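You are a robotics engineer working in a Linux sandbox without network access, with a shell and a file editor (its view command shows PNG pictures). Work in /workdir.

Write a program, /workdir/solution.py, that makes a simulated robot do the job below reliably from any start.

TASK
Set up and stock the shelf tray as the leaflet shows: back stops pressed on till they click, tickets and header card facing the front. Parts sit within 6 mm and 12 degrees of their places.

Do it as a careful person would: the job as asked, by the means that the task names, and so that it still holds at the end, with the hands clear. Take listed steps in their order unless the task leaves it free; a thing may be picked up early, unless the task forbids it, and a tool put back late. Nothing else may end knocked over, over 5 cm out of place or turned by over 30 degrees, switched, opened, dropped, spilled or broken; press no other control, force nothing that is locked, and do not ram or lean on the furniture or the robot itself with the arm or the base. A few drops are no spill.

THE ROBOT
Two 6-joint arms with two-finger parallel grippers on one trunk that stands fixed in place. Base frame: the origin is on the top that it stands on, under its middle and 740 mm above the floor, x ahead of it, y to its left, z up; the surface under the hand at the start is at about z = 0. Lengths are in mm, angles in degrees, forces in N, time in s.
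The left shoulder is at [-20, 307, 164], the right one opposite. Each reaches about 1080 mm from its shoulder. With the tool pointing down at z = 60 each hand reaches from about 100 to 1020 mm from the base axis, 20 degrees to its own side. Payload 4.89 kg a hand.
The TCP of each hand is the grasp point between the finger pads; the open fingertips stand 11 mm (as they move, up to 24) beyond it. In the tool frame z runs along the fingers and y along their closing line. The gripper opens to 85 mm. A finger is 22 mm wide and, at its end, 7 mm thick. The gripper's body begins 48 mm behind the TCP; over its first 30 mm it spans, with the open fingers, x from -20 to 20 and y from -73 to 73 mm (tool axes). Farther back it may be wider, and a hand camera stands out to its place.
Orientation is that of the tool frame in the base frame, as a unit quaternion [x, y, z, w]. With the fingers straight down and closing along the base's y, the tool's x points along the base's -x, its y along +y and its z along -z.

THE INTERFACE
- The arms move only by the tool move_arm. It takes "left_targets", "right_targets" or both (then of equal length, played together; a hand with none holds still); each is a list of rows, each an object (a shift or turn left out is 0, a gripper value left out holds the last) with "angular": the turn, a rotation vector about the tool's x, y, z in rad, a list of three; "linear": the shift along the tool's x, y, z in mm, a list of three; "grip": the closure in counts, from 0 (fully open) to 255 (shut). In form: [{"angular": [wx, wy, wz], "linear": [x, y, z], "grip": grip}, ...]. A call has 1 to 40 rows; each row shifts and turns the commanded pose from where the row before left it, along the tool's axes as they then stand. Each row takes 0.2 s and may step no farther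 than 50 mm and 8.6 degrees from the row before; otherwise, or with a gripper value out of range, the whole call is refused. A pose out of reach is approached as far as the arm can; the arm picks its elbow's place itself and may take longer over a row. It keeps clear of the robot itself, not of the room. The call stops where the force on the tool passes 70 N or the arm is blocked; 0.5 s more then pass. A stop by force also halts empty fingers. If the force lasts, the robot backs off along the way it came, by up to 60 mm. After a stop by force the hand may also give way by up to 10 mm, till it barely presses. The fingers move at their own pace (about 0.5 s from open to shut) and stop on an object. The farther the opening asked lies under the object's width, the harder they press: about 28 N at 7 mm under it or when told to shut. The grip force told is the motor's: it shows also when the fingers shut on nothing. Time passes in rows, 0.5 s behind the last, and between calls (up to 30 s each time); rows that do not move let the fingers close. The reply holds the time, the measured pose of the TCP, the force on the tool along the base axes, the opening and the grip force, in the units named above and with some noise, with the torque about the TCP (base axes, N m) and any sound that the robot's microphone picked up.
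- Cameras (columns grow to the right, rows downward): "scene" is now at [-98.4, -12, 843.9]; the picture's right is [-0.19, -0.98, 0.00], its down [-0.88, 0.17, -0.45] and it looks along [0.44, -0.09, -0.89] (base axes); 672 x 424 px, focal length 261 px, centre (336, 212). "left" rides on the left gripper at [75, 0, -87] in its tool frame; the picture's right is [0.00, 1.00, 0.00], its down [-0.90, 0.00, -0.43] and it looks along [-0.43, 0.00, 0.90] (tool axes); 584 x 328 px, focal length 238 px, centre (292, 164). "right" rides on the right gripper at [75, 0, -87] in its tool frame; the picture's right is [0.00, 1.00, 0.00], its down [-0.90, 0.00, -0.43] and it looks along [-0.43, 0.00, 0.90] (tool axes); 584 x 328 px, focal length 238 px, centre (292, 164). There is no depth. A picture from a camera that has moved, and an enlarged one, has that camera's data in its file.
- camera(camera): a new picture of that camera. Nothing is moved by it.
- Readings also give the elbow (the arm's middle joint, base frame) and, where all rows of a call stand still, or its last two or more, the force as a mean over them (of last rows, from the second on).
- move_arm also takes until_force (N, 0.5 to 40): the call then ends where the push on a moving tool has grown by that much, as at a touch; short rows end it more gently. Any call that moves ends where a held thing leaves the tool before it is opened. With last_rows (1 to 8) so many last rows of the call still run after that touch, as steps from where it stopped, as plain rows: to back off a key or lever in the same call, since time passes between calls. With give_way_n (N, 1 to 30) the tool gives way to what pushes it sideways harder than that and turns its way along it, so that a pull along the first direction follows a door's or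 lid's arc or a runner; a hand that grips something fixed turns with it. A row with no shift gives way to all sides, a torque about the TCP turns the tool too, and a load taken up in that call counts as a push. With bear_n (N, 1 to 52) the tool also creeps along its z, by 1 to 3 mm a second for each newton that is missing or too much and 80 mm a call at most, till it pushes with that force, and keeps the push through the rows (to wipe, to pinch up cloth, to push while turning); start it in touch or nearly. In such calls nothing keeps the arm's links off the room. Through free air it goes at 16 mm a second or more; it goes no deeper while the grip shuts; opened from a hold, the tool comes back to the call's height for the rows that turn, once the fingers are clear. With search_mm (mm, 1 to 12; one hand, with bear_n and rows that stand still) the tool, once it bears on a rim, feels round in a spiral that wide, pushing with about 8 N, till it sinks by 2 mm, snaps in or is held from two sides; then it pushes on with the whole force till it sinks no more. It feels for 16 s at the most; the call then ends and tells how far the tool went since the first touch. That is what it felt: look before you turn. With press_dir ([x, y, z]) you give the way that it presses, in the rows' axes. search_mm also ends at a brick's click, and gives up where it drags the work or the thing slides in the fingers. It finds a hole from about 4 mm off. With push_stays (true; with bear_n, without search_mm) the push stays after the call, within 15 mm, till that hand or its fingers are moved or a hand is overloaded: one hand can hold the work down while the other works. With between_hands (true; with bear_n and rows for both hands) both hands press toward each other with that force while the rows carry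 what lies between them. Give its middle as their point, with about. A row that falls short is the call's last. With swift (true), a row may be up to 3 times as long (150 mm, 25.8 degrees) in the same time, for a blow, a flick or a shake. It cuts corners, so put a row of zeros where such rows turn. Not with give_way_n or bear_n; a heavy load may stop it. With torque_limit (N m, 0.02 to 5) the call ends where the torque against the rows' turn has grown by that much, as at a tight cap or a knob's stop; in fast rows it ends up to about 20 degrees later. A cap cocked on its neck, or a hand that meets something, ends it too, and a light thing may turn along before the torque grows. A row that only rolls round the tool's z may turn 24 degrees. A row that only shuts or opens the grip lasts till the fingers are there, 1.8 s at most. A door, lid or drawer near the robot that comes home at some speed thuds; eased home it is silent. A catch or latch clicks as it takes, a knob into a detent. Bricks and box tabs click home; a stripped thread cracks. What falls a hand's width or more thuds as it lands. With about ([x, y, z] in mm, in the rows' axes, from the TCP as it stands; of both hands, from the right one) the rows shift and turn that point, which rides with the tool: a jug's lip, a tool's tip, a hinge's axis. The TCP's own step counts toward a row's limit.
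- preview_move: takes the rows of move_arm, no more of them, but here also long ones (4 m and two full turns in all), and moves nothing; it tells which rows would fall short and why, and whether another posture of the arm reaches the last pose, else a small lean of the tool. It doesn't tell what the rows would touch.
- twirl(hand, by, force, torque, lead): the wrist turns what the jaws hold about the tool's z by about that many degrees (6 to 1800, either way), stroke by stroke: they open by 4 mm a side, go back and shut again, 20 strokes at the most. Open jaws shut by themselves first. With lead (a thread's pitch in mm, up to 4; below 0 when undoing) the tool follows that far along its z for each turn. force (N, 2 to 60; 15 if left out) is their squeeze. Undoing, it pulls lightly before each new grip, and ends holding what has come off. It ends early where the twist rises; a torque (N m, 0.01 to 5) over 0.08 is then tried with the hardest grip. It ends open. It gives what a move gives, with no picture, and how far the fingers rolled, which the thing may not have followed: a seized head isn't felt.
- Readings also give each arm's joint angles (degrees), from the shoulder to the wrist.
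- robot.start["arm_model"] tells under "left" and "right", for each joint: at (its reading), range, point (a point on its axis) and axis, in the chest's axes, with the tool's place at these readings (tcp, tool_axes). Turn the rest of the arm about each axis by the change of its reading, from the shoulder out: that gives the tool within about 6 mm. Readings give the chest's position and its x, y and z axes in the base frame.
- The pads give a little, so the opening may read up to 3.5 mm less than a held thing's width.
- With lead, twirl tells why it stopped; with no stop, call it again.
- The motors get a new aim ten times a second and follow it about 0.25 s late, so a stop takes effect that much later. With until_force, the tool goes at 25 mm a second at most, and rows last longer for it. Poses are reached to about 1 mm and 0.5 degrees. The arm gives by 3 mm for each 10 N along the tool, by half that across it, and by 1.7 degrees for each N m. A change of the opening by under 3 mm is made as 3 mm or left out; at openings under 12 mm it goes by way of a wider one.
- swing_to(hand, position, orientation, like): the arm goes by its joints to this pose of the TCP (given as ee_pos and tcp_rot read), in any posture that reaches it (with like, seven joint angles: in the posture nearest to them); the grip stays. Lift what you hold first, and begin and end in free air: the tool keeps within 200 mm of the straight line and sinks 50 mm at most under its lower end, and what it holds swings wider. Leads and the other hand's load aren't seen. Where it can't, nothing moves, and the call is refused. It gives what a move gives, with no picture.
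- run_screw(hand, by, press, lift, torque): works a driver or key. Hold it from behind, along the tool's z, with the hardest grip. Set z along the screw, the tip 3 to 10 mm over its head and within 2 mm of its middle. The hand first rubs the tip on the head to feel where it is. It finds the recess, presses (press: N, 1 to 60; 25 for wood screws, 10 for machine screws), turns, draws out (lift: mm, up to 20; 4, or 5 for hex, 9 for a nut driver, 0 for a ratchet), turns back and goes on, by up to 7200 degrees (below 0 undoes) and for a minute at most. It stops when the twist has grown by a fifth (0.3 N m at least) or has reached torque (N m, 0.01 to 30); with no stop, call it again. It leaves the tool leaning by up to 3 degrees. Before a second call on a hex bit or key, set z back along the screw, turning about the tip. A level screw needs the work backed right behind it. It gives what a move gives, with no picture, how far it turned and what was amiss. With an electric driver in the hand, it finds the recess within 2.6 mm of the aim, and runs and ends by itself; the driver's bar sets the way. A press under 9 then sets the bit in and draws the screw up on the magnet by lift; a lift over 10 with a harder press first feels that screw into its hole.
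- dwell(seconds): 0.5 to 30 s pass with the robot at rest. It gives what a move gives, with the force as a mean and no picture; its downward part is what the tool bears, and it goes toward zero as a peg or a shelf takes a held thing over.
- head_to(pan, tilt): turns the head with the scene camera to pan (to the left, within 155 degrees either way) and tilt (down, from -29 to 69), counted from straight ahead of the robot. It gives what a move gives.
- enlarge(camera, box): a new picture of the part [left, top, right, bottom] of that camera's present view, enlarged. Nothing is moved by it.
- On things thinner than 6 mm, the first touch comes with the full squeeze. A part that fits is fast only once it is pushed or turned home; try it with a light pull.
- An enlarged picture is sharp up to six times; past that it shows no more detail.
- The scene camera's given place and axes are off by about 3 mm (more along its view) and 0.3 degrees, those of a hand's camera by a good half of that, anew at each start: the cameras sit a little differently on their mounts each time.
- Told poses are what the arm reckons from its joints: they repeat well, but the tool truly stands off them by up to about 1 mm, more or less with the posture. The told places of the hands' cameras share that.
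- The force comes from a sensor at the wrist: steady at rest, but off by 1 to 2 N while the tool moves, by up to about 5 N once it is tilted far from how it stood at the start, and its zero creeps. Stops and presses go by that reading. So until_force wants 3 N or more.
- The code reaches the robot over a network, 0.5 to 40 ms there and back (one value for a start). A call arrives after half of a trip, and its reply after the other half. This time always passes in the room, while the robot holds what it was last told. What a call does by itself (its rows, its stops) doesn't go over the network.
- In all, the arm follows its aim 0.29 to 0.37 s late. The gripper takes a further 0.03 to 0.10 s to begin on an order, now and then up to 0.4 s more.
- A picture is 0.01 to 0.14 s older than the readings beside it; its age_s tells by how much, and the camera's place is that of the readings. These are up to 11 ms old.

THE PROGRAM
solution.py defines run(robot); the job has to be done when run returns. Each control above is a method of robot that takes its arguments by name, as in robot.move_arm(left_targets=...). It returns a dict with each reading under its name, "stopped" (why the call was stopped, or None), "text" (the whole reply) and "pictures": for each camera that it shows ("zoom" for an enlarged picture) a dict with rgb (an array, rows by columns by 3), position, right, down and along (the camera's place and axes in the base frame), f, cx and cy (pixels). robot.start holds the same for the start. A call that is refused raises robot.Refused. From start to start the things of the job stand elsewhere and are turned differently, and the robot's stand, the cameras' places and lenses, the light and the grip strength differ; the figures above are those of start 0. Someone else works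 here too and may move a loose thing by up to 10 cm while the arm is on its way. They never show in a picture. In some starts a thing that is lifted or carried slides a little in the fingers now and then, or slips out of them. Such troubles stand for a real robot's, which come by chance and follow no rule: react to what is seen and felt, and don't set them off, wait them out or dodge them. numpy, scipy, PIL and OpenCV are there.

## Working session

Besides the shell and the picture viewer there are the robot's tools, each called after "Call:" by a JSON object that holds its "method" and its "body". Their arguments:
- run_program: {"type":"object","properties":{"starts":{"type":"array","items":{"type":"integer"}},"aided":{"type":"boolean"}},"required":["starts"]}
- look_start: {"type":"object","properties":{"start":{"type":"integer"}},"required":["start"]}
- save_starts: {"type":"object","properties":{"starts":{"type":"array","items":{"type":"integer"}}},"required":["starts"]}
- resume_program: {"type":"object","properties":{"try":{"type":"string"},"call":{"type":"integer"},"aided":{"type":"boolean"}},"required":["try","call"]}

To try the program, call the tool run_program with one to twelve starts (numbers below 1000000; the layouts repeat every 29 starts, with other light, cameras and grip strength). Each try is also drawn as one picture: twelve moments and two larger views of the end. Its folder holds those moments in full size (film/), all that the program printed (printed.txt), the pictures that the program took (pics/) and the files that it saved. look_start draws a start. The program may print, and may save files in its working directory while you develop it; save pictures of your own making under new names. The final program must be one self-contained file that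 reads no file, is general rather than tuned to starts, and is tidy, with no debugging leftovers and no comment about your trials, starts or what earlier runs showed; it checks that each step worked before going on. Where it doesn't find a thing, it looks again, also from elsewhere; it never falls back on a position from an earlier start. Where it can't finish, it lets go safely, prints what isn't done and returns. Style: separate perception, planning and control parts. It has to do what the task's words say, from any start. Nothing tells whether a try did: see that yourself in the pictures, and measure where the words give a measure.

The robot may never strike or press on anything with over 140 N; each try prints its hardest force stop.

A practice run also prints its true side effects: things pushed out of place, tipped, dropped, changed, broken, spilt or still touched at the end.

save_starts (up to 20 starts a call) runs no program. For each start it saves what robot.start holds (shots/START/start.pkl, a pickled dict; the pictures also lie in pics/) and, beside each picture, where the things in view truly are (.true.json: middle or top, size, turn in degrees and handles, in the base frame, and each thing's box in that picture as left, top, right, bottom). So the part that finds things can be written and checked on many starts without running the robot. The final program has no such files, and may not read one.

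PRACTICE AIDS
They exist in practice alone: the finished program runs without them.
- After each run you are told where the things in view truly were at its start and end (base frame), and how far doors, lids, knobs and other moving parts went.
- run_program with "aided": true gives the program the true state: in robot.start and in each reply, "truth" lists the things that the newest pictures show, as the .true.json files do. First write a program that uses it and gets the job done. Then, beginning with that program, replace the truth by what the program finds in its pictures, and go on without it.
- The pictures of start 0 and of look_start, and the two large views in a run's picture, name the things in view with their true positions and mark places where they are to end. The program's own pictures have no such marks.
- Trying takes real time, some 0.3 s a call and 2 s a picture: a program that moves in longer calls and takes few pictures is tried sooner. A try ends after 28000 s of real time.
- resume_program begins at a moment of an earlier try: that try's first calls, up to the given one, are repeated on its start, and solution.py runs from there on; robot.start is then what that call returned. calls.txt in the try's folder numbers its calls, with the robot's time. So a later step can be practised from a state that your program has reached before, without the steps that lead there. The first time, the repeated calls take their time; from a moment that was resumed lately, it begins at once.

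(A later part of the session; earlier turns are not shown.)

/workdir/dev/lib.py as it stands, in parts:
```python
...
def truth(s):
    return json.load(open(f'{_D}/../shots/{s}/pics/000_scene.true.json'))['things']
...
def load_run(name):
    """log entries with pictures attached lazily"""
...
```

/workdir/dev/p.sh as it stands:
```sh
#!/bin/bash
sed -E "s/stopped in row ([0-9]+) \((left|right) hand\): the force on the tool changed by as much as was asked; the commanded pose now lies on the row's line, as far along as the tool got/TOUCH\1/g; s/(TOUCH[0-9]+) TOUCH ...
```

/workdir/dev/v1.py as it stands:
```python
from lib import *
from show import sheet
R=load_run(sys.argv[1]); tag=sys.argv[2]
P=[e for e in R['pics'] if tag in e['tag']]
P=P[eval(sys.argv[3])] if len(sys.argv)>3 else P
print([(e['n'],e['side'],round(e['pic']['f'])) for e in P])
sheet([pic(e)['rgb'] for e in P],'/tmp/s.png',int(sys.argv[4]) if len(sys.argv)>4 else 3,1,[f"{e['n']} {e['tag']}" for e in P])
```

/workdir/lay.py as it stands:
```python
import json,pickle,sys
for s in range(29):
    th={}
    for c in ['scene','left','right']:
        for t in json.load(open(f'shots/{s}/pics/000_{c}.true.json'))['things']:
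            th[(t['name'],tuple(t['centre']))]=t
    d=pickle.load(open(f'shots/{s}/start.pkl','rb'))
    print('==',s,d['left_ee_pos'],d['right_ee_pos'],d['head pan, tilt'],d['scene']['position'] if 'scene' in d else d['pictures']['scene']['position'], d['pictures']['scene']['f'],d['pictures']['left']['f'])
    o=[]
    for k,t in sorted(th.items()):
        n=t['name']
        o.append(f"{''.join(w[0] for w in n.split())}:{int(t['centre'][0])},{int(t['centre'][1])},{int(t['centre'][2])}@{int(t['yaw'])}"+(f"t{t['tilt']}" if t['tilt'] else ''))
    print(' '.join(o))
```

```bash
cd /workdir; python3 lay.py | head -150 | cut -c1-260; cat dev/old/hook_truth.py
```

```text
== 0 [473.2, -35.9, 287.3] [350.3, -897.6, 349.7] [-11.1, 63.3] [-98.4 -12.  843.9] 260.7 237.7
bs:212,74,36@-88 bs:368,233,36@-69 bs:480,139,8@132t96 csc:386,-596,44@-171 fpc:391,-483,44@39 ff:492,-194,26@-92 gpt:274,-451,24@-102 hc:484,-461,73@-96 ld:316,-29,36@-3 ld:318,5,36@-3 ld:320,39,36@-3 ld:322,73,36@-3 mlc:652,-464,44@-58 ppt:244,-597,24@-102 r
== 1 [644.5, 240.2, 267.2] [483.1, -286.4, 275.9] [-11.2, 60.0] [-94.5 -12.9 847.6] 306.4 237.7
bs:294,416,8@-46t96 bs:382,315,8@-177t96 bs:497,328,8@146t96 csc:451,-197,44@142 fpc:357,-216,44@-172 ff:503,-3,26@-88 gpt:145,-177,24@-58 hc:603,-267,73@-57 ld:205,284,36@17 ld:215,252,36@17 ld:225,219,36@17 ld:235,187,36@17 mlc:255,-505,44@4 ppt:225,-304,24@
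== 2 [644.5, 56.3, 241.5] [486.9, -431.0, 326.5] [-9.7, 59.5] [-93.7 -11.3 848.2] 327.2 237.7
bs:234,259,36@-104 bs:243,326,36@-63 bs:416,347,36@-80 ch:471,-409,20@-93 csc:383,-408,44@-27 fpc:383,-252,44@46 fh:488,-91,10@-90 ff:488,-91,26@-90 gpt:243,-283,24@-107 hc:471,-409,73@-93 ld:357,268,36@5 ld:360,234,36@5 ld:363,200,36@5 ld:366,167,36@5 stl:645
== 3 [470.9, -60.0, 268.3] [252.2, -295.4, 331.7] [-15.6, 62.8] [-98.9 -17.1 844.5] 295.8 237.7
bs:95,148,8@-164t96 bs:418,284,36@-71 bs:422,179,36@-103 csc:391,-554,44@-155 fpc:170,-321,44@-147 ff:482,-55,26@-101 gpt:277,-358,24@-94 hc:525,-422,73@-99 ld:301,105,36@-1 ld:302,139,36@-1 ld:302,173,36@-1 ld:302,207,36@-1 mlc:187,-494,44@-66 ppt:266,-508,24
== 4 [637.7, 487.0, 288.4] [554.4, -85.6, 318.9] [13.1, 64.1] [-99.7  14.1 843. ] 307.0 237.7
bs:269,394,36@-66 bs:566,343,8@-6t96 csc:157,-60,44@20 fpc:345,-185,44@-120 ff:481,49,26@-87 gpt:271,-146,24@-100 hc:492,-211,73@-113 ld:384,358,36@1 ld:384,392,36@1 ld:385,290,36@1 ld:385,324,36@1 mlc:127,-288,44@91 ppt:245,-294,24@-100 rpt:258,-220,24@-100 s
== 5 [579.7, 329.2, 290.2] [531.8, -178.4, 292.9] [7.9, 61.4] [-95.6   9.  845.9] 259.8 237.7
bs:356,390,36@-68 bs:554,488,8@149t96 csc:307,-347,44@-87 fpc:373,-117,44@-141 ff:488,151,26@-93 gpt:104,-109,24@-74 hc:622,-156,73@-101 ld:199,358,36@26 ld:214,328,36@26 ld:229,297,36@26 ld:244,267,36@26 mlc:508,-195,44@134 ppt:144,-254,24@-74 rpt:124,-182,24
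== 6 [570.4, 237.7, 280.8] [592.3, -184.5, 329.0] [7.1, 63.8] [-98.3   7.6 843.3] 269.3 237.7
bs:344,450,36@-72 bs:367,322,36@-127 bs:502,447,8@102t96 csc:579,-286,44@130 fpc:197,-285,44@-144 ff:496,19,26@-100 gpt:284,-202,24@-92 hc:404,-289,73@-98 ld:223,367,36@8 ld:228,334,36@8 ld:232,300,36@8 ld:237,266,36@8 mlc:86,-65,44@-134 ppt:278,-352,24@-92 rp
== 7 [387.9, -9.8, 343.1] [551.0, -529.2, 315.6] [-8.9, 61.6] [-96.  -10.  845.7] 341.3 237.7
bs:172,237,36@-121 bs:255,270,36@-67 bs:434,316,36@-93 ch:498,-439,20@-96 fpc:321,-328,44@122 fh:494,-117,10@-97 ff:494,-117,26@-97 hc:498,-439,73@-96 ld:367,196,36@20 ld:379,164,36@20 ld:390,132,36@20 ld:402,100,36@20 mlc:360,-422,44@161 ppt:187,-496,24@-109 
== 8 [321.4, 771.2, 246.4] [474.6, 3.1, 282.2] [12.6, 63.0] [-98.5  13.8 844.1] 256.1 237.7
bs:192,551,8@29t96 bs:306,569,36@-55 bs:399,601,36@-64 csc:102,-140,44@100 fpc:364,-28,44@17 ff:477,164,26@-86 gpt:241,-25,24@-76 hc:477,-136,73@-80 ld:413,505,36@2 ld:415,471,36@2 ld:416,437,36@2 ld:418,403,36@2 mlc:56,104,44@90 ppt:276,-171,24@-76 rpt:259,-9
== 9 [556.8, 66.3, 280.5] [519.1, -484.0, 332.0] [-5.3, 62.5] [-96.6  -5.9 844.6] 330.2 237.7
bs:131,264,36@-69 bs:274,276,36@-112 bs:366,330,8@121t96 ch:513,-424,20@-77 csc:348,-366,44@-80 fpc:150,-83,44@-13 fh:493,-166,10@-92 ff:493,-166,26@-92 hc:513,-424,73@-77 ld:272,95,36@-2 ld:273,129,36@-2 ld:274,163,36@-2 ld:276,197,36@-2 mlc:147,-207,44@-85 s
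== 10 [546.3, 128.2, 313.7] [617.4, -485.6, 272.1] [1.9, 63.9] [-97.9   2.1 843.2] 304.7 237.7
bs:219,386,8@-179t96 bs:391,271,8@175t96 bs:417,365,8@169t96 csc:-3,-235,44@-178 fpc:318,-264,44@23 ff:434,-10,26@-88 gpt:240,-193,24@-102 hc:435,-275,73@-79 ld:141,278,36@21 ld:154,247,36@21 ld:166,215,36@21 ld:178,183,36@21 mlc:28,-113,44@-98 rpt:224,-266,24
== 11 [571.7, 246.1, 268.5] [529.4, -186.2, 343.5] [-0.5, 61.4] [-9.500e+01 -6.000e-01  8.459e+02] 276.8 237.7
bs:240,348,36@-93 bs:368,456,36@-53 bs:473,316,8@-159t96 csc:360,-259,44@-76 fpc:205,-374,44@-97 ff:475,77,26@-102 gpt:288,-93,24@-88 hc:456,-303,73@-80 ld:345,346,36@2 ld:347,312,36@2 ld:348,278,36@2 ld:350,244,36@2 mlc:559,-327,44@68 ppt:294,-243,24@-88 rpt:
== 12 [472.7, -41.8, 255.7] [350.2, -896.3, 272.0] [-20.8, 59.9] [-97.5 -23.7 847.7] 336.6 237.7
bs:147,71,36@-130 bs:259,211,36@-121 bs:440,125,36@-45 csc:405,-653,44@-131 fpc:117,-601,44@125 ff:457,-279,26@-94 hc:571,-476,73@-109 ld:267,119,36@6 ld:271,85,36@6 ld:275,52,36@6 ld:278,18,36@6 mlc:421,-560,44@-180 ppt:278,-587,24@-91 rpt:279,-512,24@-91 stl
== 13 [210.7, 786.1, 247.2] [386.4, 41.1, 342.3] [21.2, 62.7] [-100.8   22.9  844.5] 267.0 237.7
bs:171,598,8@156t96 bs:243,565,36@-126 bs:396,584,8@-95t96 csc:165,-16,44@178 fpc:149,108,44@-37 ff:490,168,26@-93 gpt:267,-17,24@-82 hc:418,-176,73@-75 ld:250,377,36@-4 ld:253,411,36@-4 ld:255,445,36@-4 ld:257,479,36@-4 mlc:367,9,44@175 ppt:288,-166,24@-82 rp
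== 14 [582.7, 500.2, 279.0] [473.9, -18.0, 338.0] [17.3, 65.7] [-102.8   17.8  841.3] 272.5 237.7
csc:83,-83,44@178 fpc:631,-126,44@-8 fh:473,84,10@-87 ff:473,84,26@-87 gpt:274,-97,24@-93 hc:450,-217,73@-90 ld:261,294,36@-8 ld:265,328,36@-8 ld:270,362,36@-8 ld:275,395,36@-8 mlc:359,-170,44@-81 ppt:266,-247,24@-93 rpt:270,-172,24@-93 stl:618,156,133@-90 stp
== 15 [557.4, 63.5, 320.6] [591.8, -503.1, 332.0] [-12.4, 60.7] [-95.6 -14.1 846.8] 251.6 237.7
bs:216,293,36@-76 bs:342,319,8@63t96 bs:347,187,36@-113 csc:618,-342,44@-171 fpc:375,-342,44@-91 fh:474,-28,10@-84 ff:474,-28,26@-84 gpt:256,-286,24@-92 hc:469,-381,73@-81 ld:213,213,36@7 ld:217,179,36@7 ld:222,146,36@7 ld:226,112,36@7 mlc:60,-216,44@163 stl:6
== 16 [546.9, 122.8, 328.5] [653.5, -282.2, 272.1] [-1.0, 61.4] [-95.   -1.2 845.9] 314.1 237.7
bs:124,333,36@-131 bs:191,320,36@-80 bs:372,407,36@-47 csc:445,-369,44@-15 fpc:383,-218,44@101 ff:477,-6,26@-94 gpt:257,-249,24@-92 hc:588,-272,73@-83 ld:330,270,36@1 ld:330,304,36@1 ld:331,202,36@1 ld:331,236,36@1 mlc:125,-112,44@-112 rpt:254,-324,24@-92 stl:
== 17 [547.7, 122.8, 346.3] [615.6, -373.8, 315.3] [-2.5, 59.2] [-92.6  -3.  848.5] 332.8 237.7
bs:194,323,36@-117 bs:229,411,8@-131t96 bs:453,416,36@-50 csc:401,-451,44@99 fpc:342,-277,44@-171 ff:473,-6,26@-99 gpt:272,-225,24@-91 hc:539,-287,73@-120 ld:395,181,36@-17 ld:405,213,36@-17 ld:415,246,36@-17 ld:425,278,36@-17 ppt:269,-374,24@-91 rpt:270,-299,
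== 18 [557.5, 64.6, 300.7] [582.2, -403.4, 268.3] [-7.7, 63.0] [-97.5  -8.5 844.1] 293.5 237.7
bs:145,280,8@-46t96 bs:305,422,36@-116 bs:387,343,36@-110 csc:394,-491,44@-103 fpc:171,-138,44@145 ff:463,-17,26@-91 gpt:269,-259,24@-105 hc:478,-297,73@-108 ld:340,181,36@-1 ld:340,215,36@-1 ld:341,249,36@-1 ld:342,283,36@-1 mlc:355,-262,44@164 rpt:249,-331,2
== 19 [259.0, 771.9, 273.0] [474.2, -15.1, 286.5] [15.3, 59.8] [-95.5  17.7 847.8] 257.1 237.7
bs:138,580,36@-87 bs:349,607,36@-114 bs:452,514,8@148t96 csc:237,-281,44@42 fpc:177,-136,44@161 ff:483,243,26@-106 gpt:268,-37,24@-91 hc:518,-117,73@-87 ld:271,403,36@-23 ld:284,434,36@-23 ld:297,465,36@-23 ld:310,497,36@-23 mlc:378,-92,44@155 ppt:265,-187,24@
== 20 [660.2, 360.7, 286.6] [547.0, -127.5, 249.8] [7.6, 65.5] [-99.3   8.1 838.9] 300.5 237.7
bs:428,520,8@105t96 ch:407,-214,20@-109 csc:565,-213,44@-179 fpc:91,-138,44@-157 ff:518,91,26@-90 gpt:276,-135,24@-89 hc:407,-214,73@-109 ld:407,384,36@18 ld:417,352,36@18 ld:428,320,36@18 ld:438,287,36@18 mlc:347,-417,44@-109 ppt:277,-285,24@-89 rpt:276,-210,
== 21 [225.6, 783.9, 317.1] [555.1, -80.8, 304.1] [16.4, 60.9] [-97.   18.6 846.5] 323.7 237.7
bs:149,538,36@-81 bs:290,528,36@-97 bs:413,585,36@-93 csc:229,-303,44@16 fpc:622,19,44@-16 ff:481,225,26@-96 gpt:285,-39,24@-74 hc:448,-173,73@-80 ld:395,508,36@4 ld:397,474,36@4 ld:400,440,36@4 ld:402,406,36@4 mlc:167,112,44@157 ppt:326,-183,24@-74 rpt:306,-1
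== 22 [548.8, 117.4, 325.7] [505.0, -357.3, 281.1] [-4.8, 61.0] [-93.9  -5.6 844.9] 320.3 237.7
bs:332,303,36@-63 bs:388,415,8@28t96 bs:555,369,8@-117t96 csc:306,-459,44@-46 fpc:556,-229,44@152 ff:472,-1,26@-93 gpt:188,-135,24@-92 hc:452,-274,73@-91 ld:205,295,36@8 ld:210,262,36@8 ld:215,228,36@8 ld:219,194,36@8 mlc:323,-209,44@52 rpt:186,-210,24@-92 stl
== 23 [607.0, 278.3, 246.0] [638.9, -276.6, 240.8] [6.3, 61.9] [-95.2   7.2 843.9] 266.8 237.7
bs:371,440,8@168t96 bs:503,421,8@-46t96 csc:329,-342,44@131 fpc:341,-74,44@-112 ff:422,-5,26@-86 gpt:180,-93,24@-75 hc:433,-259,73@-91 ld:285,248,36@0 ld:285,282,36@0 ld:285,316,36@0 ld:285,350,36@0 mlc:637,-181,44@116 ppt:220,-238,24@-75 rpt:200,-166,24@-75 s
== 24 [579.0, 204.6, 271.9] [570.1, -334.1, 268.5] [9.0, 64.8] [-99.7   9.5 842.2] 313.1 237.7
bs:305,471,36@-129 bs:490,304,36@-110 csc:480,-392,44@-7 fpc:516,-234,44@79 ff:478,93,26@-96 gpt:231,-151,24@-88 hc:380,-284,73@-92 ld:324,328,36@11 ld:330,294,36@11 ld:337,261,36@11 ld:344,228,36@11 mlc:412,-102,44@-61 ppt:235,-300,24@-88 rpt:233,-226,24@-88 
== 25 [558.5, 53.8, 301.3] [425.4, -445.8, 307.0] [-20.4, 60.8] [-98.4 -22.9 846.6] 276.1 237.7
bs:142,234,36@-96 bs:273,262,36@-98 bs:462,228,8@102t96 ch:610,-278,20@-122 csc:420,-464,44@35 fpc:348,-344,44@-139 fh:477,-91,10@-93 ff:477,-91,26@-93 hc:610,-278,73@-122 ld:256,98,36@-2 ld:258,132,36@-2 ld:259,165,36@-2 ld:261,199,36@-2 mlc:299,-609,44@122 s
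== 26 [393.2, 475.5, 343.1] [560.5, 5.3, 310.0] [20.5, 64.6] [-102.6   21.4  842.4] 254.6 237.7
bs:304,633,36@-110 bs:466,515,8@-70t96 ch:528,-74,20@-88 csc:431,-90,44@-111 fpc:104,-8,44@128 ff:458,188,26@-90 gpt:289,-53,24@-94 hc:528,-74,73@-88 ld:313,399,36@0 ld:313,433,36@0 ld:313,467,36@0 ld:313,501,36@0 mlc:192,-180,44@-133 ppt:278,-203,24@-94 rpt:2
== 27 [556.5, 66.5, 324.5] [566.3, -397.7, 245.2] [2.0, 63.7] [-97.8   2.2 843.3] 327.9 237.7
bs:201,376,36@-102 bs:286,386,36@-116 bs:400,351,36@-104 ch:483,-309,20@-94 csc:290,-433,44@-123 fpc:583,-270,44@-162 ff:459,-49,26@-89 gpt:212,-227,24@-99 hc:483,-309,73@-94 ld:289,249,36@0 ld:289,283,36@0 ld:289,317,36@0 ld:290,215,36@0 mlc:332,-276,44@12 st
== 28 [532.4, 177.9, 270.0] [566.3, -244.0, 294.8] [-5.4, 62.7] [-96.8  -6.  844.5] 267.4 237.7
bs:196,426,36@-104 bs:308,391,36@-104 bs:414,377,8@17t96 csc:139,-186,44@-115 fpc:551,-209,44@-20 ff:428,-35,26@-88 gpt:287,-187,24@-110 hc:396,-294,73@-76 ld:294,258,36@12 ld:301,225,36@12 ld:308,191,36@12 ld:314,158,36@12 ppt:236,-328,24@-110 rpt:262,-257,24


NAMES={'back stop':(STOP,'orange'),'lane divider':(DIVIDER,'white'),'front fence':(FENCE,'grey'),'mini liner carton':(CARTON,'purple'),'cotton swab carton':(CARTON,'green'),'fabric plaster carton':(CARTON,'red'),'header card':(HEADER,'teal'),**{c+' price ticket':(TICKET,c) for c in COLOURS}}
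def true_pose(t): return shift(*t['centre'])@turn(Z,t['yaw'])@turn(X,t['tilt'])
def absorb(job,seen):
    w=job.world
    for t in job.robot.truth:
        key=(t['name'],tuple(np.round(np.array(t['centre'])/8)))
        if any(n==t['name'] and np.linalg.norm(np.array(c)-t['centre'])<8 for n,c in seen): continue
        seen.append((t['name'],t['centre'])); T=true_pose(t)
        if t['name']=='shelf tray plate': w.plate=T@shift(z=-18)
        elif t['name']=='shelf tray leaflet': w.fixtures.append(Boxes.spanning((-210,210,-3,3,-164,164)).at(T@turn(X,-36)))
        elif t['name'] in NAMES:
            k,c=NAMES[t['name']];p=Part(k,c,T);w.parts.append(p)
            if k not in (STOP,CARTON):
                p.holder=Holder(k,shift(*T[:2,3])@turn(Z,t['yaw']));w.holders.append(p.holder);p.pose=p.holder.seat(k)
def survey(job):
    v=View(job.robot.start['pictures']['scene'],np.zeros(6))
    xs,ys=np.meshgrid(np.arange(-300,1100,5.),np.arange(-1100,1100,5.))
    px,_=v.project(np.stack([xs,ys,0*xs],-1));t=sample(v.tones,px);c=np.stack([t[...,0]-t[...,1],t[...,2]-t[...,1]],-1)
    core=(xs>100)&(xs<500)&(abs(ys)<400)&v.covers(px)&(c[...,0]>.08)&(c[...,1]<-.08)
    m=(np.abs(c-np.median(c[core],0)).max(-1)<.06)&v.covers(px)
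    m=ndimage.binary_opening(m,iterations=2)&(xs>-40)&(xs<700)
    job.world.fixtures.append(Boxes.spanning((-1000,1000,ys[m].max()+40,2000,0,2000),(860,2000,-2000,2000,0,2000)))
    seen=[];absorb(job,seen);job.planner=Planner(job.world)
    for side in SIDES:
        a=job.arms[side];a.follow(job.planner.route(a.posture,job.planner.rests[side][0],OPEN_HAND,job.arms[other(side)].posture))
    job.cameras.take('scene');absorb(job,seen)
    for x in (150,550):
        for y in (-450,0,450):
            job.cameras.take('scene',np.array([(x+a,y+b,0.) for a in (-220,220) for b in (-250,250)]));absorb(job,seen)
    for side,s in (('left',1),('right',-1)):
        for x,y,d in ((330,520,0),(330,200,0),(300,100,180)):
            p=next(filter(None,(job.planner.free(side,shift(x,s*(y-k),400)@turn(Z,d+e)@DOWN@turn(Y,15),OPEN_HAND) for k in (0,100,200) for e in (0,30,-30))),None)
            if p: job.travel(side,p.tool);job.cameras.take(side);absorb(job,seen)
    print('parts',len(job.world.parts))
def nearest(job,part):
    ts=[t for t in job.robot.truth if NAMES.get(t['name'],(0,0))==(part.kind,part.colour) and all(np.linalg.norm(p.pose[:3,3]-t['centre'])>12 for p in job.world.parts if p is not part)]
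    return min(ts,key=lambda t:np.linalg.norm(part.pose[:3,3]-t['centre']),default=None)
def find_part(job,carry):
    part=carry.part; job.cameras.take(carry.side, part.boxes.grown(25).corners().reshape(-1, 3))
    t=nearest(job,part)
    if t is None or np.linalg.norm(part.pose[:3,3]-t['centre'])>6: raise Setback(f'MOVED {part.pose[:3,3]} {t}')
    part.pose=shift(*(t['centre']-part.pose[:3,3])[:2])@part.pose
def find_spot(job,carry):
    arm,part=job.arms[carry.side],carry.part; job.cameras.take(carry.side)
    part.pose=arm.tool@job.held[2]; t=nearest(job,part)
    if t:
        d=t['centre']-part.pose[:3,3]; print('   in hand: off by',(arm.tool[:3,:3].T@d).round(1),'tilt',t['tilt'],'yaw',t['yaw'],round(heading(part.pose)), 'SLID' if np.linalg.norm(d)>2.2 else '')
        if np.linalg.norm(d)>2.2: job.held=(carry.side,part,inverse(arm.tool)@shift(*d)@part.pose)
    if carry.spot.place is None: return carry.spot.pose
    for t in job.robot.truth:
        if t['name']=='shelf tray plate' and np.linalg.norm(job.world.plate[:2,3]-t['centre'][:2])>3: print('PLATE MOVED',t); raise RuntimeError
    return carry.spot.pose
def recover(job,carry,setback):
    print('SETBACK',setback); arm=job.arms[carry.side]; part=carry.part
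    job.cameras.take(carry.side)
    if job.held: part.pose=arm.tool@job.held[2]
    if job.held and abs(arm.gap-carry.grasp.width)<3.8 and arm.gap>1.5: raise RuntimeError('still held')
    job.held=None; arm.set_gap(carry.grasp.opening); arm.rise(60); job.cameras.take(carry.side); t=nearest(job,part)
    job.cameras.take('scene'); t=nearest(job,part) or t
    print('TRUTH',t)
    moved=np.linalg.norm(part.pose[:3,3]-t['centre'])
    part.pose=true_pose(t)
    if part.kind not in (STOP,CARTON) and not part.upright: job.world.parts.remove(part)
    elif part.holder and moved>6: raise RuntimeError('holder moved')
Job.survey,Job.recover,Job.find_part,Job.find_spot=survey,recover,find_part,find_spot
_pick=Job.pick
def w(job,c):
    print('== CARRY',c.part.name,c.side,'cost %.1f'%c.cost,'from',c.part.pose[:3,3].round(),'to',c.spot.pose[:3,3].round(1),round(heading(c.spot.pose)),c.spot.place); _pick(job,c)
Job.pick=w
_run=Job.run
def wrun(job):
    try: _run(job)
    finally: print('\n'*3+'END')
Job.run=wrun
```

View /workdir/start0/pics/000_scene.png

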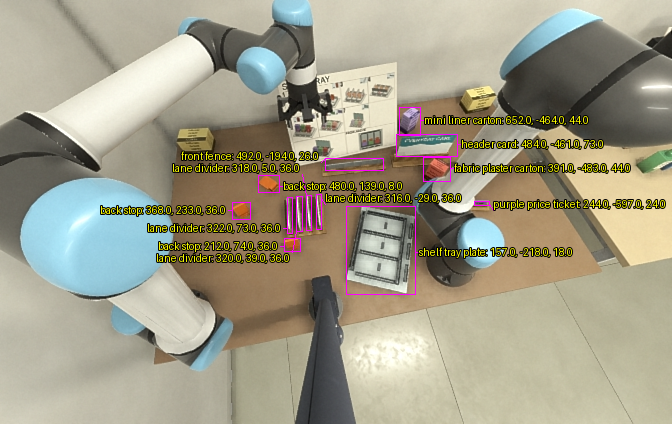

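```bash
cd /workdir; python3 lay.py | grep -v '^==' | grep -o 'stp:[^ ]*\|stl:[^ ]*' | paste -sd' ' | fold -w 220; cat dev/show.py; ls runs | tail -20; dev/p.sh runs/014_start8 | cut -c1-220 | head -90
```

```text
stp:157,-218,18@-24 stp:304,-9,18@176 stl:645,15,133@-95 stp:328,-50,18@-90 stp:257,-105,18@-49 stl:682,57,133@-90 stp:328,100,18@-90 stl:670,203,133@-93 stp:284,66,18@174 stp:295,49,18@73 stp:285,-96,18@13 stp:267,193,1
8@-30 stl:663,-72,133@-96 stp:328,-100,18@-90 stp:240,16,18@-3 stp:272,65,18@-178 stl:659,-123,133@-92 stp:250,-204,18@118 stp:328,200,18@-90 stl:618,156,133@-90 stp:328,100,18@-90 stl:674,-33,133@-94 stp:275,-67,18@8 st
l:631,173,133@-87 stp:328,0,18@-90 stl:667,74,133@-95 stp:309,-28,18@92 stl:637,66,133@-84 stp:328,0,18@-90 stp:262,182,18@80 stl:674,204,133@-86 stp:298,49,18@-10 stp:328,200,18@-90 stl:627,79,133@-88 stp:328,0,18@-90 s
tl:607,100,133@-95 stp:229,104,18@-175 stl:658,126,133@-83 stp:274,64,18@-178 stl:646,68,133@-83 stp:258,-97,18@-82 stp:222,199,18@147 stl:637,71,133@-87 stp:228,-12,18@-156 stl:606,135,133@-82 stp:212,8,18@-2
import pickle,sys
from PIL import Image,ImageDraw
def sheet(ims,out,cols=3,scale=1,labels=None):
    ims=[Image.fromarray(i) if not isinstance(i,Image.Image) else i for i in ims]
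    if scale!=1: ims=[i.resize((int(i.width*scale),int(i.height*scale)),Image.LANCZOS) for i in ims]
    w=max(i.width for i in ims);h=max(i.height for i in ims)
    S=Image.new('RGB',(w*cols,h*((len(ims)+cols-1)//cols)))
    for k,i in enumerate(ims):
        i=i.copy()
        if labels: ImageDraw.Draw(i).text((3,3),str(labels[k]),fill=(255,255,0))
        S.paste(i,((k%cols)*w,(k//cols)*h))
    S.save(out)
if __name__=='__main__':
    L=pickle.load(open(sys.argv[1],'rb'))
    idx=eval(sys.argv[2]); 
    sheet([L[i]['pic']['rgb'] for i in idx],sys.argv[3],int(sys.argv[4]) if len(sys.argv)>4 else 3,float(sys.argv[5]) if len(sys.argv)>5 else 1,[f"{i} {L[i]['tag']}" for i in idx])
002_start1
004_start1
005_start22
006_start22
007_start22
008_start22
009_start22
010_start22
011_start22
012_start22
013_start22
013_start51
014_start10
014_start12
014_start17
014_start2
014_start26
014_start3
014_start5
014_start8
#1 t5 l follow<survey [355.8, 285.7, 686.1] F[0.3, -0.1, 0.3] T[0.02, 0.03, 0.0] g85.3  
#2 t9 r follow<survey [355.9, -286.0, 686.5] F[-0.2, -0.1, 0.1] T[0.01, 0.0, 0.0] g85.3  
#10 t13 l follow<travel<survey [329.9, 519.8, 399.8] F[0.2, 0.1, 0.5] T[-0.01, -0.01, 0.02] g85.3  
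#12 t16 l follow<travel<survey [329.3, 199.9, 399.9] F[0.5, 0.7, -0.3] T[-0.08, 0.1, 0.04] g85.3  
#14 t22 l follow<travel<survey [299.2, 100.5, 400.7] F[-1.0, -1.0, 0.3] T[0.15, -0.13, 0.05] g85.3  
#16 t28 l follow<travel<survey [249.2, 156.4, 686.6] F[-0.3, -0.6, 0.0] T[0.1, -0.05, 0.01] g85.3  
#17 t31 r follow<travel<survey [330.0, -519.7, 400.1] F[0.0, 0.1, 0.5] T[-0.01, 0.0, -0.01] g85.3  
#19 t34 r follow<travel<survey [330.6, -199.8, 399.6] F[0.3, -0.9, 0.4] T[0.14, 0.03, -0.03] g85.3  
#21 t40 r follow<travel<survey [299.9, -100.1, 399.6] F[-0.3, 0.5, -0.2] T[-0.06, -0.06, -0.02] g85.3  
parts 15
#23 t41 l set_gap<calibrate [249.1, 156.4, 686.6] F[-0.1, -0.5, 0.2] T[0.08, -0.04, 0.0] g85.3  
#24 t47 r follow<travel<calibrate [249.2, -156.6, 686.3] F[0.1, 0.2, 0.7] T[-0.02, 0.04, 0.01] g85.3  
#25 t52 l follow<travel<calibrate [266.5, 193.3, 230.0] F[-0.1, -0.3, 0.6] T[0.03, -0.02, 0.0] g85.3  
#27 t56 l follow<travel<calibrate [266.8, 192.2, 129.8] F[0.0, -0.2, 0.3] T[0.03, -0.01, 0.02] g85.3  
#29 t60 l follow<travel<calibrate [266.8, 192.6, 230.0] F[-0.3, -0.2, 0.0] T[0.04, -0.05, 0.0] g85.3  
#31 t64 l follow<travel<calibrate [267.0, 193.4, 129.9] F[0.2, -0.2, 0.3] T[0.02, 0.02, 0.02] g85.3  
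#33 t66 r set_gap<calibrate [249.3, -156.6, 686.2] F[-0.1, 0.6, 0.5] T[-0.09, 0.01, 0.0] g85.3  
#34 t71 l follow<travel<calibrate [248.8, 155.3, 686.1] F[-0.1, -0.3, -0.1] T[0.06, -0.02, 0.0] g85.3  
#35 t77 r follow<travel<calibrate [267.9, 190.5, 229.7] F[0.4, 0.1, 0.4] T[-0.01, 0.06, 0.0] g85.3  
#37 t80 r follow<travel<calibrate [268.4, 191.6, 129.5] F[-0.5, 0.6, 0.6] T[-0.09, -0.06, 0.01] g85.3  
#39 t84 r follow<travel<calibrate [268.2, 190.7, 229.9] F[0.1, 0.0, 0.2] T[0.01, 0.03, -0.02] g85.3  
#41 t88 r follow<travel<calibrate [267.3, 191.4, 130.1] F[0.2, -0.1, 0.9] T[0.01, 0.03, 0.02] g85.3  
== CARRY orange back stop left cost 0.8 from [306. 569.  36.] to [203.1 230.2  47.9] -30 0
#43 t100 r follow<travel<pick [6.7, -99.3, 686.4] F[0.2, 0.4, 0.6] T[-0.06, 0.05, -0.02] g85.3  
#44 t105 l follow<travel<pick [306.5, 569.0, 157.7] F[-0.1, -0.2, 0.0] T[0.02, -0.01, 0.01] g20.9  
#46 t110 l descend<pick [306.6, 568.7, 68.2] F[-0.4, -0.1, -0.1] T[0.01, -0.07, 0.02] g20.9  
#47 t111 l set_gap<pick [306.6, 568.7, 68.2] F[-0.3, -0.4, 0.2] T[0.05, -0.07, 0.01] g8.0  
#48 t113 l follow<go<rise<pick [306.3, 568.4, 97.5] F[-0.6, -0.3, -0.6] T[0.06, -0.09, 0.0] g8.0  
#50 t118 l follow<travel<put [202.9, 230.4, 114.8] F[-0.5, -0.1, -0.5] T[0.02, -0.07, 0.01] g8.0  
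   in hand: off by [ 0.4  0.3 -0.4] tilt 0 yaw -31.0 -30 
#52 t120 l descend<put [203.5, 230.7, 94.1] F[-0.4, -0.4, -0.2] T[0.05, -0.06, 0.01] g8.0  
#53 t122 l descend<put [203.5, 229.8, 85.6] F[-0.4, -0.5, 0.1] T[0.04, -0.06, 0.01] g8.0 TOUCH10
   short of the seat by 5.5
#54 t127 l descend<put [203.4, 229.8, 80.2] F[-0.3, -0.4, 0.3] T[-0.11, -0.09, 0.0] g8.0 TOUCH19 heard: snap | TOUCH19
#55 t128 l put [203.4, 229.9, 80.2] F[0.7, -3.9, 0.3] T[-0.06, -0.03, 0.01] g8.0  
#56 t129 l set_gap<put [203.3, 230.6, 80.1] F[-0.3, -0.4, 0.3] T[0.05, -0.05, 0.01] g14.0  
#57 t131 l follow<go<rise<put [203.5, 230.5, 159.5] F[-0.1, 0.0, -0.4] T[0.0, -0.02, -0.01] g14.0  
== CARRY orange back stop left cost 0.8 from [399. 601.  36.] to [267.2 193.   47.9] -30 1
#59 t136 l follow<travel<pick [399.0, 601.5, 157.4] F[0.0, -0.3, 0.2] T[0.05, -0.01, 0.01] g20.9  
#61 t140 l descend<pick [399.7, 601.2, 68.1] F[0.2, 0.2, 0.5] T[-0.02, 0.03, 0.02] g20.9  
#62 t141 l set_gap<pick [399.7, 601.2, 68.0] F[0.0, 0.0, 0.5] T[0.01, -0.02, 0.02] g8.0  
#63 t143 l follow<go<rise<pick [399.4, 600.9, 98.0] F[-0.2, 0.0, -0.9] T[0.0, -0.03, 0.01] g8.0  
#65 t148 l follow<travel<put [266.6, 193.5, 114.1] F[-0.4, 0.3, -0.1] T[-0.05, -0.07, 0.02] g8.0  
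   in hand: off by [0.5 0.8 0.1] tilt 0 yaw -30.0 -30 
#67 t150 l descend<put [267.7, 193.7, 93.9] F[0.4, -0.3, 0.2] T[0.06, 0.06, 0.03] g8.0  
#68 t153 l descend<put [267.6, 193.2, 84.8] F[0.8, -0.9, -0.3] T[0.02, -0.02, 0.03] g8.0 TOUCH10
   short of the seat by 4.9
#69 t157 l descend<put [267.7, 192.6, 80.1] F[-0.1, -0.4, 0.6] T[-0.08, -0.05, 0.02] g8.0 TOUCH19 heard: snap | TOUCH19
#70 t158 l put [267.7, 192.7, 80.1] F[0.2, -3.4, 0.3] T[-0.09, -0.1, 0.02] g8.0  
#71 t159 l set_gap<put [267.2, 193.7, 80.0] F[0.2, -0.4, 0.5] T[0.06, 0.02, 0.01] g14.0  
#72 t161 l follow<go<rise<put [267.5, 194.5, 159.3] F[-0.2, -0.3, -0.1] T[0.04, -0.03, -0.01] g14.0  
== CARRY orange back stop right cost 9.8 from [192. 551.   8.] to [570.  330.   35.9] 180 None
#74 t170 l follow<travel<pick [249.4, 155.8, 686.4] F[0.0, -0.2, -0.3] T[0.04, 0.0, 0.01] g14.0  
#75 t179 r follow<travel<pick [199.0, 543.2, 116.4] F[-1.4, -0.8, -1.0] T[0.17, -0.06, -0.16] g56.0  
#77 t183 r descend<pick [197.1, 543.8, 24.6] F[-1.8, -0.8, -0.3] T[0.13, -0.12, -0.2] g56.0  
#78 t184 r set_gap<pick [197.1, 543.7, 25.0] F[-1.5, -0.7, -0.4] T[0.13, -0.07, -0.17] g44.0  
#79 t186 r follow<go<rise<pick [197.0, 543.9, 54.9] F[-1.2, -0.9, -1.0] T[0.17, -0.05, -0.18] g44.0  
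#81 t195 r follow<travel<put [569.5, 309.7, 61.8] F[-3.0, 0.4, -0.1] T[0.1, -0.25, -0.17] g44.0  
   in hand: off by [ 1.2 -0.7  0.9] tilt 0 yaw 179.0 179 
#83 t197 r descend<put [569.6, 312.3, 54.5] F[-2.2, -0.5, -1.1] T[0.14, -0.19, -0.21] g44.0 TOUCH4
   short of the seat by 11.6
#84 t198 r set_gap<put [569.5, 312.3, 54.5] F[-2.0, -0.4, -1.1] T[0.17, -0.18, -0.2] g50.0  
#85 t200 r follow<go<rise<put [569.6, 312.2, 134.3] F[-2.0, -0.7, -1.4] T[0.23, -0.17, -0.19] g50.0  
== CARRY orange back stop left cost 0.6 from [570. 330.  36.] to [331.3 155.8  47.9] 150 2
#87 t206 r follow<travel<pick [248.1, -156.0, 686.1] F[0.0, -0.1, 0.7] T[0.02, 0.02, -0.02] g50.0  
#88 t211 l follow<travel<pick [569.2, 329.8, 156.7] F[0.4, -0.5, 0.5] T[0.08, 0.05, 0.02] g20.9  
#90 t215 l descend<pick [569.6, 330.6, 66.9] F[0.3, -0.3, 0.0] T[0.05, 0.04, 0.01] g20.9  
#91 t216 l set_gap<pick [569.6, 330.5, 66.8] F[0.0, -0.2, 0.6] T[0.04, -0.01, 0.02] g8.0  
#92 t218 l follow<go<rise<pick [569.5, 330.7, 97.2] F[0.2, 0.3, -0.4] T[-0.04, 0.03, -0.01] g8.0  
#94 t222 l follow<travel<put [331.0, 155.4, 109.4] F[0.1, -0.2, 0.1] T[0.03, 0.0, 0.01] g8.0  
   in hand: off by [-0.  -0.7 -0.5] tilt 0 yaw 149.0 150 
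#96 t224 l descend<put [330.6, 155.6, 92.5] F[0.6, -0.1, 0.1] T[0.02, 0.08, 0.01] g8.0  
#97 t227 l descend<put [330.7, 155.5, 79.9] F[-0.1, 0.4, 1.0] T[-0.01, 0.04, 0.01] g8.0 TOUCH12
   short of the seat by 1.1
#98 t231 l descend<put [330.5, 156.3, 78.7] F[0.4, 0.1, 1.7] T[-0.02, 0.09, 0.01] g8.0 TOUCH17 heard: snap | TOUCH17
#99 t231 l put [330.5, 156.3, 78.7] F[0.5, 0.2, 0.5] T[-0.04, 0.09, 0.0] g8.0  
#100 t232 l set_gap<put [330.7, 155.2, 78.7] F[0.4, 0.1, 0.4] T[0.0, 0.05, 0.0] g14.0  
#101 t235 l follow<go<rise<put [330.4, 156.0, 158.6] F[0.2, -0.9, -0.3] T[0.14, 0.03, 0.0] g14.0  
== CARRY white divider left cost 5.4 from [418. 403.  36.] to [175.  255.7  39.5] 60 0
#103 t240 l follow<travel<pick [382.0, 402.1, 154.2] F[0.3, -0.3, -0.3] T[0.06, 0.03, 0.01] g16.8  
#105 t245 l descend<pick [382.0, 401.6, 64.9] F[-0.1, 0.1, 0.5] T[-0.01, -0.01, 0.0] g16.8  
#106 t246 l set_gap<pick [382.0, 401.6, 64.9] F[0.3, 0.2, 0.6] T[0.01, 0.04, 0.03] g4.1  
#107 t247 l follow<go<rise<pick [381.8, 401.5, 94.6] F[0.1, -0.3, -0.5] T[0.04, 0.03, -0.01] g4.1  
#109 t251 l follow<travel<put [157.0, 224.5, 159.0] F[0.4, -0.1, 0.6] T[0.01, 0.06, 0.01] g4.1  
   in hand: off by [-0.2  0.2 14.7] tilt 0 yaw 59.0 60 SLID
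#111 t255 l descend<put [157.4, 224.2, 101.3] F[0.1, 0.1, -0.2] T[-0.02, 0.01, 0.0] g4.1  
#112 t258 l descend<put [157.3, 224.3, 84.0] F[-0.1, 0.0, 1.1] T[-0.01, 0.02, 0.05] g4.1 TOUCH15
   short of the seat by 0.4
#113 t259 l set_gap<put [157.3, 224.3, 84.0] F[0.3, -0.1, 0.6] T[0.02, 0.04, 0.02] g14.0  
#114 t262 l follow<go<rise<put [156.9, 224.6, 163.6] F[0.1, 0.1, -0.2] T[-0.01, 0.02, 0.0] g14.0  
```

```bash
cd /workdir; for s in 2 3 5 8 10 12 17 26; do echo "--- $s"; dev/p.sh runs/014_start$s | grep -B2 -A3 'SETBACK\|MOVED' | grep -v '^--' | cut -c1-250 | grep -v 'set_gap\|rise<recover'; dev/p.sh runs/014_start$s | grep -c SLID; done
```

```text
--- 2
#216 t466 l follow<go<rise<pick [366.9, 169.4, 74.9] F[0.7, -0.4, -1.1] T[0.06, 0.12, 0.0] g49.9  
#218 t468 l follow<travel<put [351.2, 141.9, 174.2] F[0.7, 0.5, 0.0] T[-0.07, 0.14, 0.01] g37.4 stopped in row 9 (left hand): the held thing left the tool; the commanded pose is now the measured one heard: thud | stopped in row 9 (left hand): the hel
SETBACK the left arm didn't get through: stopped in row 9 (left hand): the held thing left the tool; the commanded pose is now the measured one
TRUTH {'name': 'purple price ticket', 'centre': [347.0, 179.0, 22.0], 'size': [50.0, 4.0, 32.0], 'yaw': -175.0, 'tilt': 90, 'foot_top_z': [20.0, 24.0]}
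1
--- 3
== CARRY orange back stop right cost 7.9 from [ 95. 148.   8.] to [480.  180.   35.9] -120 None
#74 t163 l follow<travel<pick [-25.0, -2.9, 611.1] F[0.9, 0.4, 0.1] T[-0.06, 0.12, 0.01] g14.1  
SETBACK the left arm didn't get through: it fell short

0
--- 5
#185 t404 r descend<pick [307.2, -347.1, 97.1] F[0.1, 0.0, 0.1] T[-0.01, 0.05, 0.02] g55.3  
SETBACK the fingers didn't get hold of the green carton
TRUTH {'name': 'cotton swab carton', 'centre': [307.0, -347.0, 44.0], 'size': [58.0, 42.0, 88.0], 'yaw': -87.0, 'tilt': 0, 'foot_top_z': [0.0, 88.0]}
#194 t414 r descend<pick [307.2, -347.4, 97.5] F[0.5, 0.2, 0.8] T[-0.01, 0.08, 0.02] g54.7  
SETBACK the fingers didn't get hold of the green carton
TRUTH {'name': 'cotton swab carton', 'centre': [307.0, -347.0, 44.0], 'size': [58.0, 42.0, 88.0], 'yaw': -87.0, 'tilt': 0, 'foot_top_z': [0.0, 88.0]}
#203 t425 r descend<pick [306.9, -347.0, 95.9] F[0.2, 0.3, 0.5] T[-0.04, 0.04, 0.0] g54.7  
SETBACK the fingers didn't get hold of the green carton
TRUTH {'name': 'cotton swab carton', 'centre': [307.0, -347.0, 44.0], 'size': [58.0, 42.0, 88.0], 'yaw': -87.0, 'tilt': 0, 'foot_top_z': [0.0, 88.0]}
#212 t436 r descend<pick [306.9, -346.3, 95.8] F[1.3, -0.1, 0.0] T[-0.01, 0.19, 0.01] g54.7  
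SETBACK the fingers didn't get hold of the green carton
TRUTH {'name': 'cotton swab carton', 'centre': [307.0, -347.0, 44.0], 'size': [58.0, 42.0, 88.0], 'yaw': -87.0, 'tilt': 0, 'foot_top_z': [0.0, 88.0]}
#221 t447 r descend<pick [306.8, -346.9, 96.3] F[0.3, 0.3, 0.6] T[-0.05, 0.06, 0.01] g54.3  
SETBACK the fingers didn't get hold of the green carton
TRUTH {'name': 'cotton swab carton', 'centre': [307.0, -347.0, 44.0], 'size': [58.0, 42.0, 88.0], 'yaw': -87.0, 'tilt': 0, 'foot_top_z': [0.0, 88.0]}
#230 t458 r descend<pick [306.7, -346.8, 96.0] F[0.6, 0.5, 0.7] T[-0.07, 0.08, 0.0] g55.3  
SETBACK the fingers didn't get hold of the green carton
TRUTH {'name': 'cotton swab carton', 'centre': [307.0, -347.0, 44.0], 'size': [58.0, 42.0, 88.0], 'yaw': -87.0, 'tilt': 0, 'foot_top_z': [0.0, 88.0]}
0
--- 8
#159 t349 l follow<go<rise<pick [477.2, 164.5, 80.4] F[0.3, -0.1, -0.9] T[0.02, 0.05, -0.01] g4.1  
#161 t351 l follow<travel<put [474.9, 163.1, 161.2] F[0.2, -0.3, 0.2] T[0.04, 0.02, 0.01] g0.0 stopped in row 6 (left hand): the held thing left the tool; the commanded pose is now the measured one heard: thud | stopped in row 6 (left hand): the held
SETBACK the left arm didn't get through: stopped in row 6 (left hand): the held thing left the tool; the commanded pose is now the measured one
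TRUTH {'name': 'front fence', 'centre': [417.0, 156.0, 11.0], 'size': [226.0, 4.0, 36.0], 'yaw': -105.0, 'tilt': 101, 'foot_top_z': [0.0, 23.0]}
1
--- 10
#160 t359 l follow<go<rise<pick [157.4, 175.1, 95.8] F[0.3, 0.1, -1.0] T[-0.01, 0.04, -0.02] g4.0  
#162 t360 l follow<travel<put [158.5, 172.7, 138.0] F[0.5, 0.3, -0.3] T[-0.04, 0.08, -0.02] g0.0 stopped in row 5 (left hand): the held thing left the tool; the commanded pose is now the measured one stopped in row 5 (left hand): the held thing left 
SETBACK the left arm didn't get through: stopped in row 5 (left hand): the held thing left the tool; the commanded pose is now the measured one
TRUTH {'name': 'lane divider', 'centre': [175.0, 185.0, 42.0], 'size': [120.0, 4.0, 55.0], 'yaw': 21.0, 'tilt': 9, 'foot_top_z': [8.0, 75.0]}
#181 t399 l follow<travel<pick [249.9, 156.2, 686.4] F[0.4, -0.2, 0.0] T[0.05, 0.06, -0.01] g14.1  
#182 t404 r follow<travel<pick [175.0, 255.0, 154.9] F[-0.4, -0.4, 0.2] T[0.04, -0.08, 0.0] g16.8  
SETBACK MOVED [154.  247.   35.5] {'name': 'lane divider', 'centre': [159.0, 256.0, 36.0], 'size': [120.0, 4.0, 55.0], 'yaw': 23.0, 'tilt': 0, 'foot_top_z': [8.0, 63.0]}
TRUTH {'name': 'lane divider', 'centre': [159.0, 256.0, 36.0], 'size': [120.0, 4.0, 55.0], 'yaw': 23.0, 'tilt': 0, 'foot_top_z': [8.0, 63.0]}
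    ~~~~~~~~~~~~~~^^^^^^^
  File "solution.py", line 1252, in find_part
    if t is None or np.linalg.norm(part.pose[:3,3]-t['centre'])>6: raise Setback(f'MOVED {part.pose[:3,3]} {t}')
                                                                   ^^^^^^^^^^^^^^^^^^^^^^^^^^^^^^^^^^^^^^^^^^^^^
<run_path>.Setback: MOVED [154.  247.   35.5] {'name': 'lane divider', 'centre': [159.0, 256.0, 36.0], 'size': [120.0, 4.0, 55.0], 'yaw': 23.0, 'tilt': 0, 'foot_top_z': [8.0, 63.0]}

During handling of the above exception, another exception occurred:

0
--- 12
#183 t379 r descend<pick [116.9, -601.5, 116.7] F[-1.0, 0.1, 0.4] T[-0.02, -0.18, -0.01] g70.3  hardest press of base, trunk or arm so far: 59 N
SETBACK the fingers didn't get hold of the red carton

1
--- 17
#183 t379 r follow<travel<pick [248.4, -158.2, 686.7] F[0.3, 0.4, -0.2] T[-0.07, 0.04, 0.0] g14.1  
#184 t388 l follow<travel<pick [189.7, -370.3, 177.3] F[0.4, -0.8, 0.8] T[0.1, 0.01, -0.07] g54.7  
SETBACK MOVED [ 187. -371.   44.] {'name': 'mini liner carton', 'centre': [191.0, -377.0, 44.0], 'size': [58.0, 42.0, 88.0], 'yaw': 175.0, 'tilt': 0, 'foot_top_z': [0.0, 88.0]}
TRUTH {'name': 'mini liner carton', 'centre': [191.0, -377.0, 44.0], 'size': [58.0, 42.0, 88.0], 'yaw': 175.0, 'tilt': 0, 'foot_top_z': [0.0, 88.0]}
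5
--- 26
#252 t550 l follow<go<rise<pick [278.0, -203.0, 75.3] F[0.3, 0.2, -0.3] T[-0.01, 0.02, -0.03] g50.0  
#254 t551 l follow<travel<put [277.9, -202.8, 153.2] F[-0.8, 0.0, -0.8] T[0.04, -0.11, -0.02] g38.0 stopped in row 5 (left hand): the held thing left the tool; the commanded pose is now the measured one stopped in row 5 (left hand): the held thing le
SETBACK the left arm didn't get through: stopped in row 5 (left hand): the held thing left the tool; the commanded pose is now the measured one
TRUTH {'name': 'purple price ticket', 'centre': [278.0, -203.0, 24.0], 'size': [50.0, 4.0, 32.0], 'yaw': -94.0, 'tilt': 0, 'foot_top_z': [8.0, 40.0]}
1
```

```bash
cd /workdir; for s in 2 3 5 8 10 12 17 26; do echo "--- $s"; dev/p.sh runs/014_start$s | grep '== CARRY\|SLID\|short of' | awk '/CARRY/{n=$3" "$4" "$5} /SLID/{sl=$0} /short/{printf "%s: %s %s; ", n, $6, sl; sl=""} END{print ""}' | sed 's/   in hand: off by//g; s/orange back //g; s/white //g; s/ left//g; s/ right//g'; done
```

```text
--- 2
stop: 7.8 ; stop: 7.7 ; stop: 7.7 ; divider: 7.9  [-0.8  0.2  2.7] tilt 3 yaw 0.0 0 SLID; divider: 11.8 ; divider: 11.6 ; divider: -0.3 ; grey fence: 9.0 ; purple carton: 0.3 ; green carton: -0.1 ; red carton: 0.1 ; purple ticket: 0.3 ; green ticket: 0.2 ; red ticket: -0.1 ; teal header card: 0.1 ; 
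--- 3
stop: 4.9 ; stop: 1.4 ; 
--- 5
stop: 1.4 ; stop: 0.4 ; stop: 1.5 ; stop: 1.6 ; divider: 0.1 ; divider: 0.1 ; divider: 0.1 ; divider: 9.5 ; grey fence: 0.0 ; purple carton: -0.0 ; red carton: 0.0 ; purple ticket: 5.2 ; green ticket: 6.1 ; red ticket: 5.0 ; teal header card: 0.2 ; 
--- 8
stop: 5.5 ; stop: 4.9 ; stop: 11.6 ; stop: 1.1 ; divider: 0.4  [-0.2  0.2 14.7] tilt 0 yaw 59.0 60 SLID; divider: 9.5 ; divider: -0.2 ; divider: 9.8 ; purple carton: -0.1 ; green carton: 0.0 ; red carton: -0.3 ; purple ticket: 4.4 ; green ticket: 3.5 ; red ticket: 0.1 ; teal header card: -0.4 ; 
--- 10
stop: -0.1 ; stop: 1.3 ; stop: 1.1 ; stop: 1.5 ; stop: 0.1 ; stop: 0.2 ; stop: 1.4 ; divider: -0.1 ; divider: 5.7 ; 
--- 12
stop: 5.0 ; stop: 1.3 ; stop: 1.5 ; divider: -0.1 ; divider: -0.1 ; divider: -0.0 ; divider: 9.8  [-1.7 -0.5 11.8] tilt 0 yaw 28.0 28 SLID; grey fence: 0.0 ; purple carton: -0.1 ; green carton: 0.4 ; 
--- 17
stop: 1.8  [-0.2 -0.2  4.4] tilt 0 yaw -88.0 -88 SLID; stop: 1.7 ; stop: 0.0 ; stop: 5.7 ; stop: 5.5  [-0.1 -0.1  5.4] tilt 0 yaw -88.0 -88 SLID; divider: 0.0 ; divider: 0.1 ; divider: 9.6 ; divider: 0.2 ; grey fence: -0.1 ; purple carton: 0.0 ; purple carton: -0.1 ; green carton: 4.0  [-0.2 -0.4  4.5] tilt 0 yaw 92.0 92 SLID; red carton: 0.4 ; purple ticket: 0.1 ; green ticket: -0.1 ; red ticket: 5.5  [-0.4 -0.5  2.4] tilt 0 yaw 91.0 91 SLID; teal header card: 20.2  [-0.4  0.3  4.6] tilt 0 yaw 91.0 92 SLID; 
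--- 26
stop: 1.5 ; stop: 19.7 ; stop: 4.3 ; stop: 0.0 ; stop: 0.8 ; stop: 1.1 ; divider: -0.2 ; divider: -0.1 ; divider: 0.0 ; divider: 7.2  [-1.5  0.1  3.4] tilt 4 yaw -123.0 -123 SLID; grey fence: -0.1 ; purple carton: 3.5 ; green carton: 0.1 ; red carton: -0.1 ; red carton: 0.0 ; purple ticket: 0.3 ; green ticket: -0.0 ; red ticket: 4.4 ; teal header card: 0.1 ; 
```

```bash
cd /workdir/dev; python3 v1.py 014_start2 "put" "slice(7,None,2)" 4
```

```text
[(103, 'left', 238), (116, 'left', 238), (129, 'left', 238), (142, 'left', 238), (155, 'left', 238), (169, 'right', 238), (182, 'right', 238), (195, 'right', 238), (211, 'left', 238), (236, 'left', 238), (249, 'left', 238), (263, 'right', 238)]
```

```bash
cd /workdir/dev; cat > j1.py <<'EOF'
from lib import *
for s in (2,3,5,8,10,12,17,26):
    R=load_run(f'014_start{s}'); last={}
    seq=[(0,'start',truth(s))]+[(e['n'],e['tag'],e['truth']) for e in R['log'] if e['truth']]
    for n,tag,th in seq:
        for t in th:
            if t['name'] in ('back stop','lane divider','ticket card box'): continue
            c=np.array(t['centre']);k=t['name']
            if k in last and np.linalg.norm(c-last[k][1])>4 and abs(c[2]-last[k][1][2])<2 and last[k][1][2]<80 and 'put' not in tag and 'put' not in last[k][2]: print(s,k,last[k][0],last[k][2],last[k][1],'->',n,tag,c,t['yaw'])
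            last[k]=(n,c,tag)
EOF
python3 j1.py | cut -c1-220; ls ../runs/014_start10; tail -5 ../runs/014_start10/calls.txt | cut -c1-300
```

```text
3 fabric plaster carton 16 follow<travel<survey [ 170. -321.   44.] -> 17 follow<travel<survey [ 205. -345.   44.] -132.0
10 cotton swab carton 18 take<survey [  -3. -235.   44.] -> 19 follow<travel<survey [ -22. -235.   44.] 178.0
10 cotton swab carton 20 take<survey [ -22. -235.   44.] -> 21 follow<travel<survey [ -31. -236.   44.] 180.0
10 cotton swab carton 34 follow<travel<calibrate [ -31. -235.   44.] -> 35 follow<travel<calibrate [ -35. -236.   44.] -180.0
17 mini liner carton 16 follow<travel<survey [ 187. -371.   44.] -> 17 follow<travel<survey [ 191. -377.   44.] 175.0
calls.txt
film
film.png
log.pkl
pics
printed.txt
solution.py
184 404.3 s camera
185 405.2 s move_arm
186 406.9 s move_arm
187 406.9 s camera
188 406.9 s camera
```

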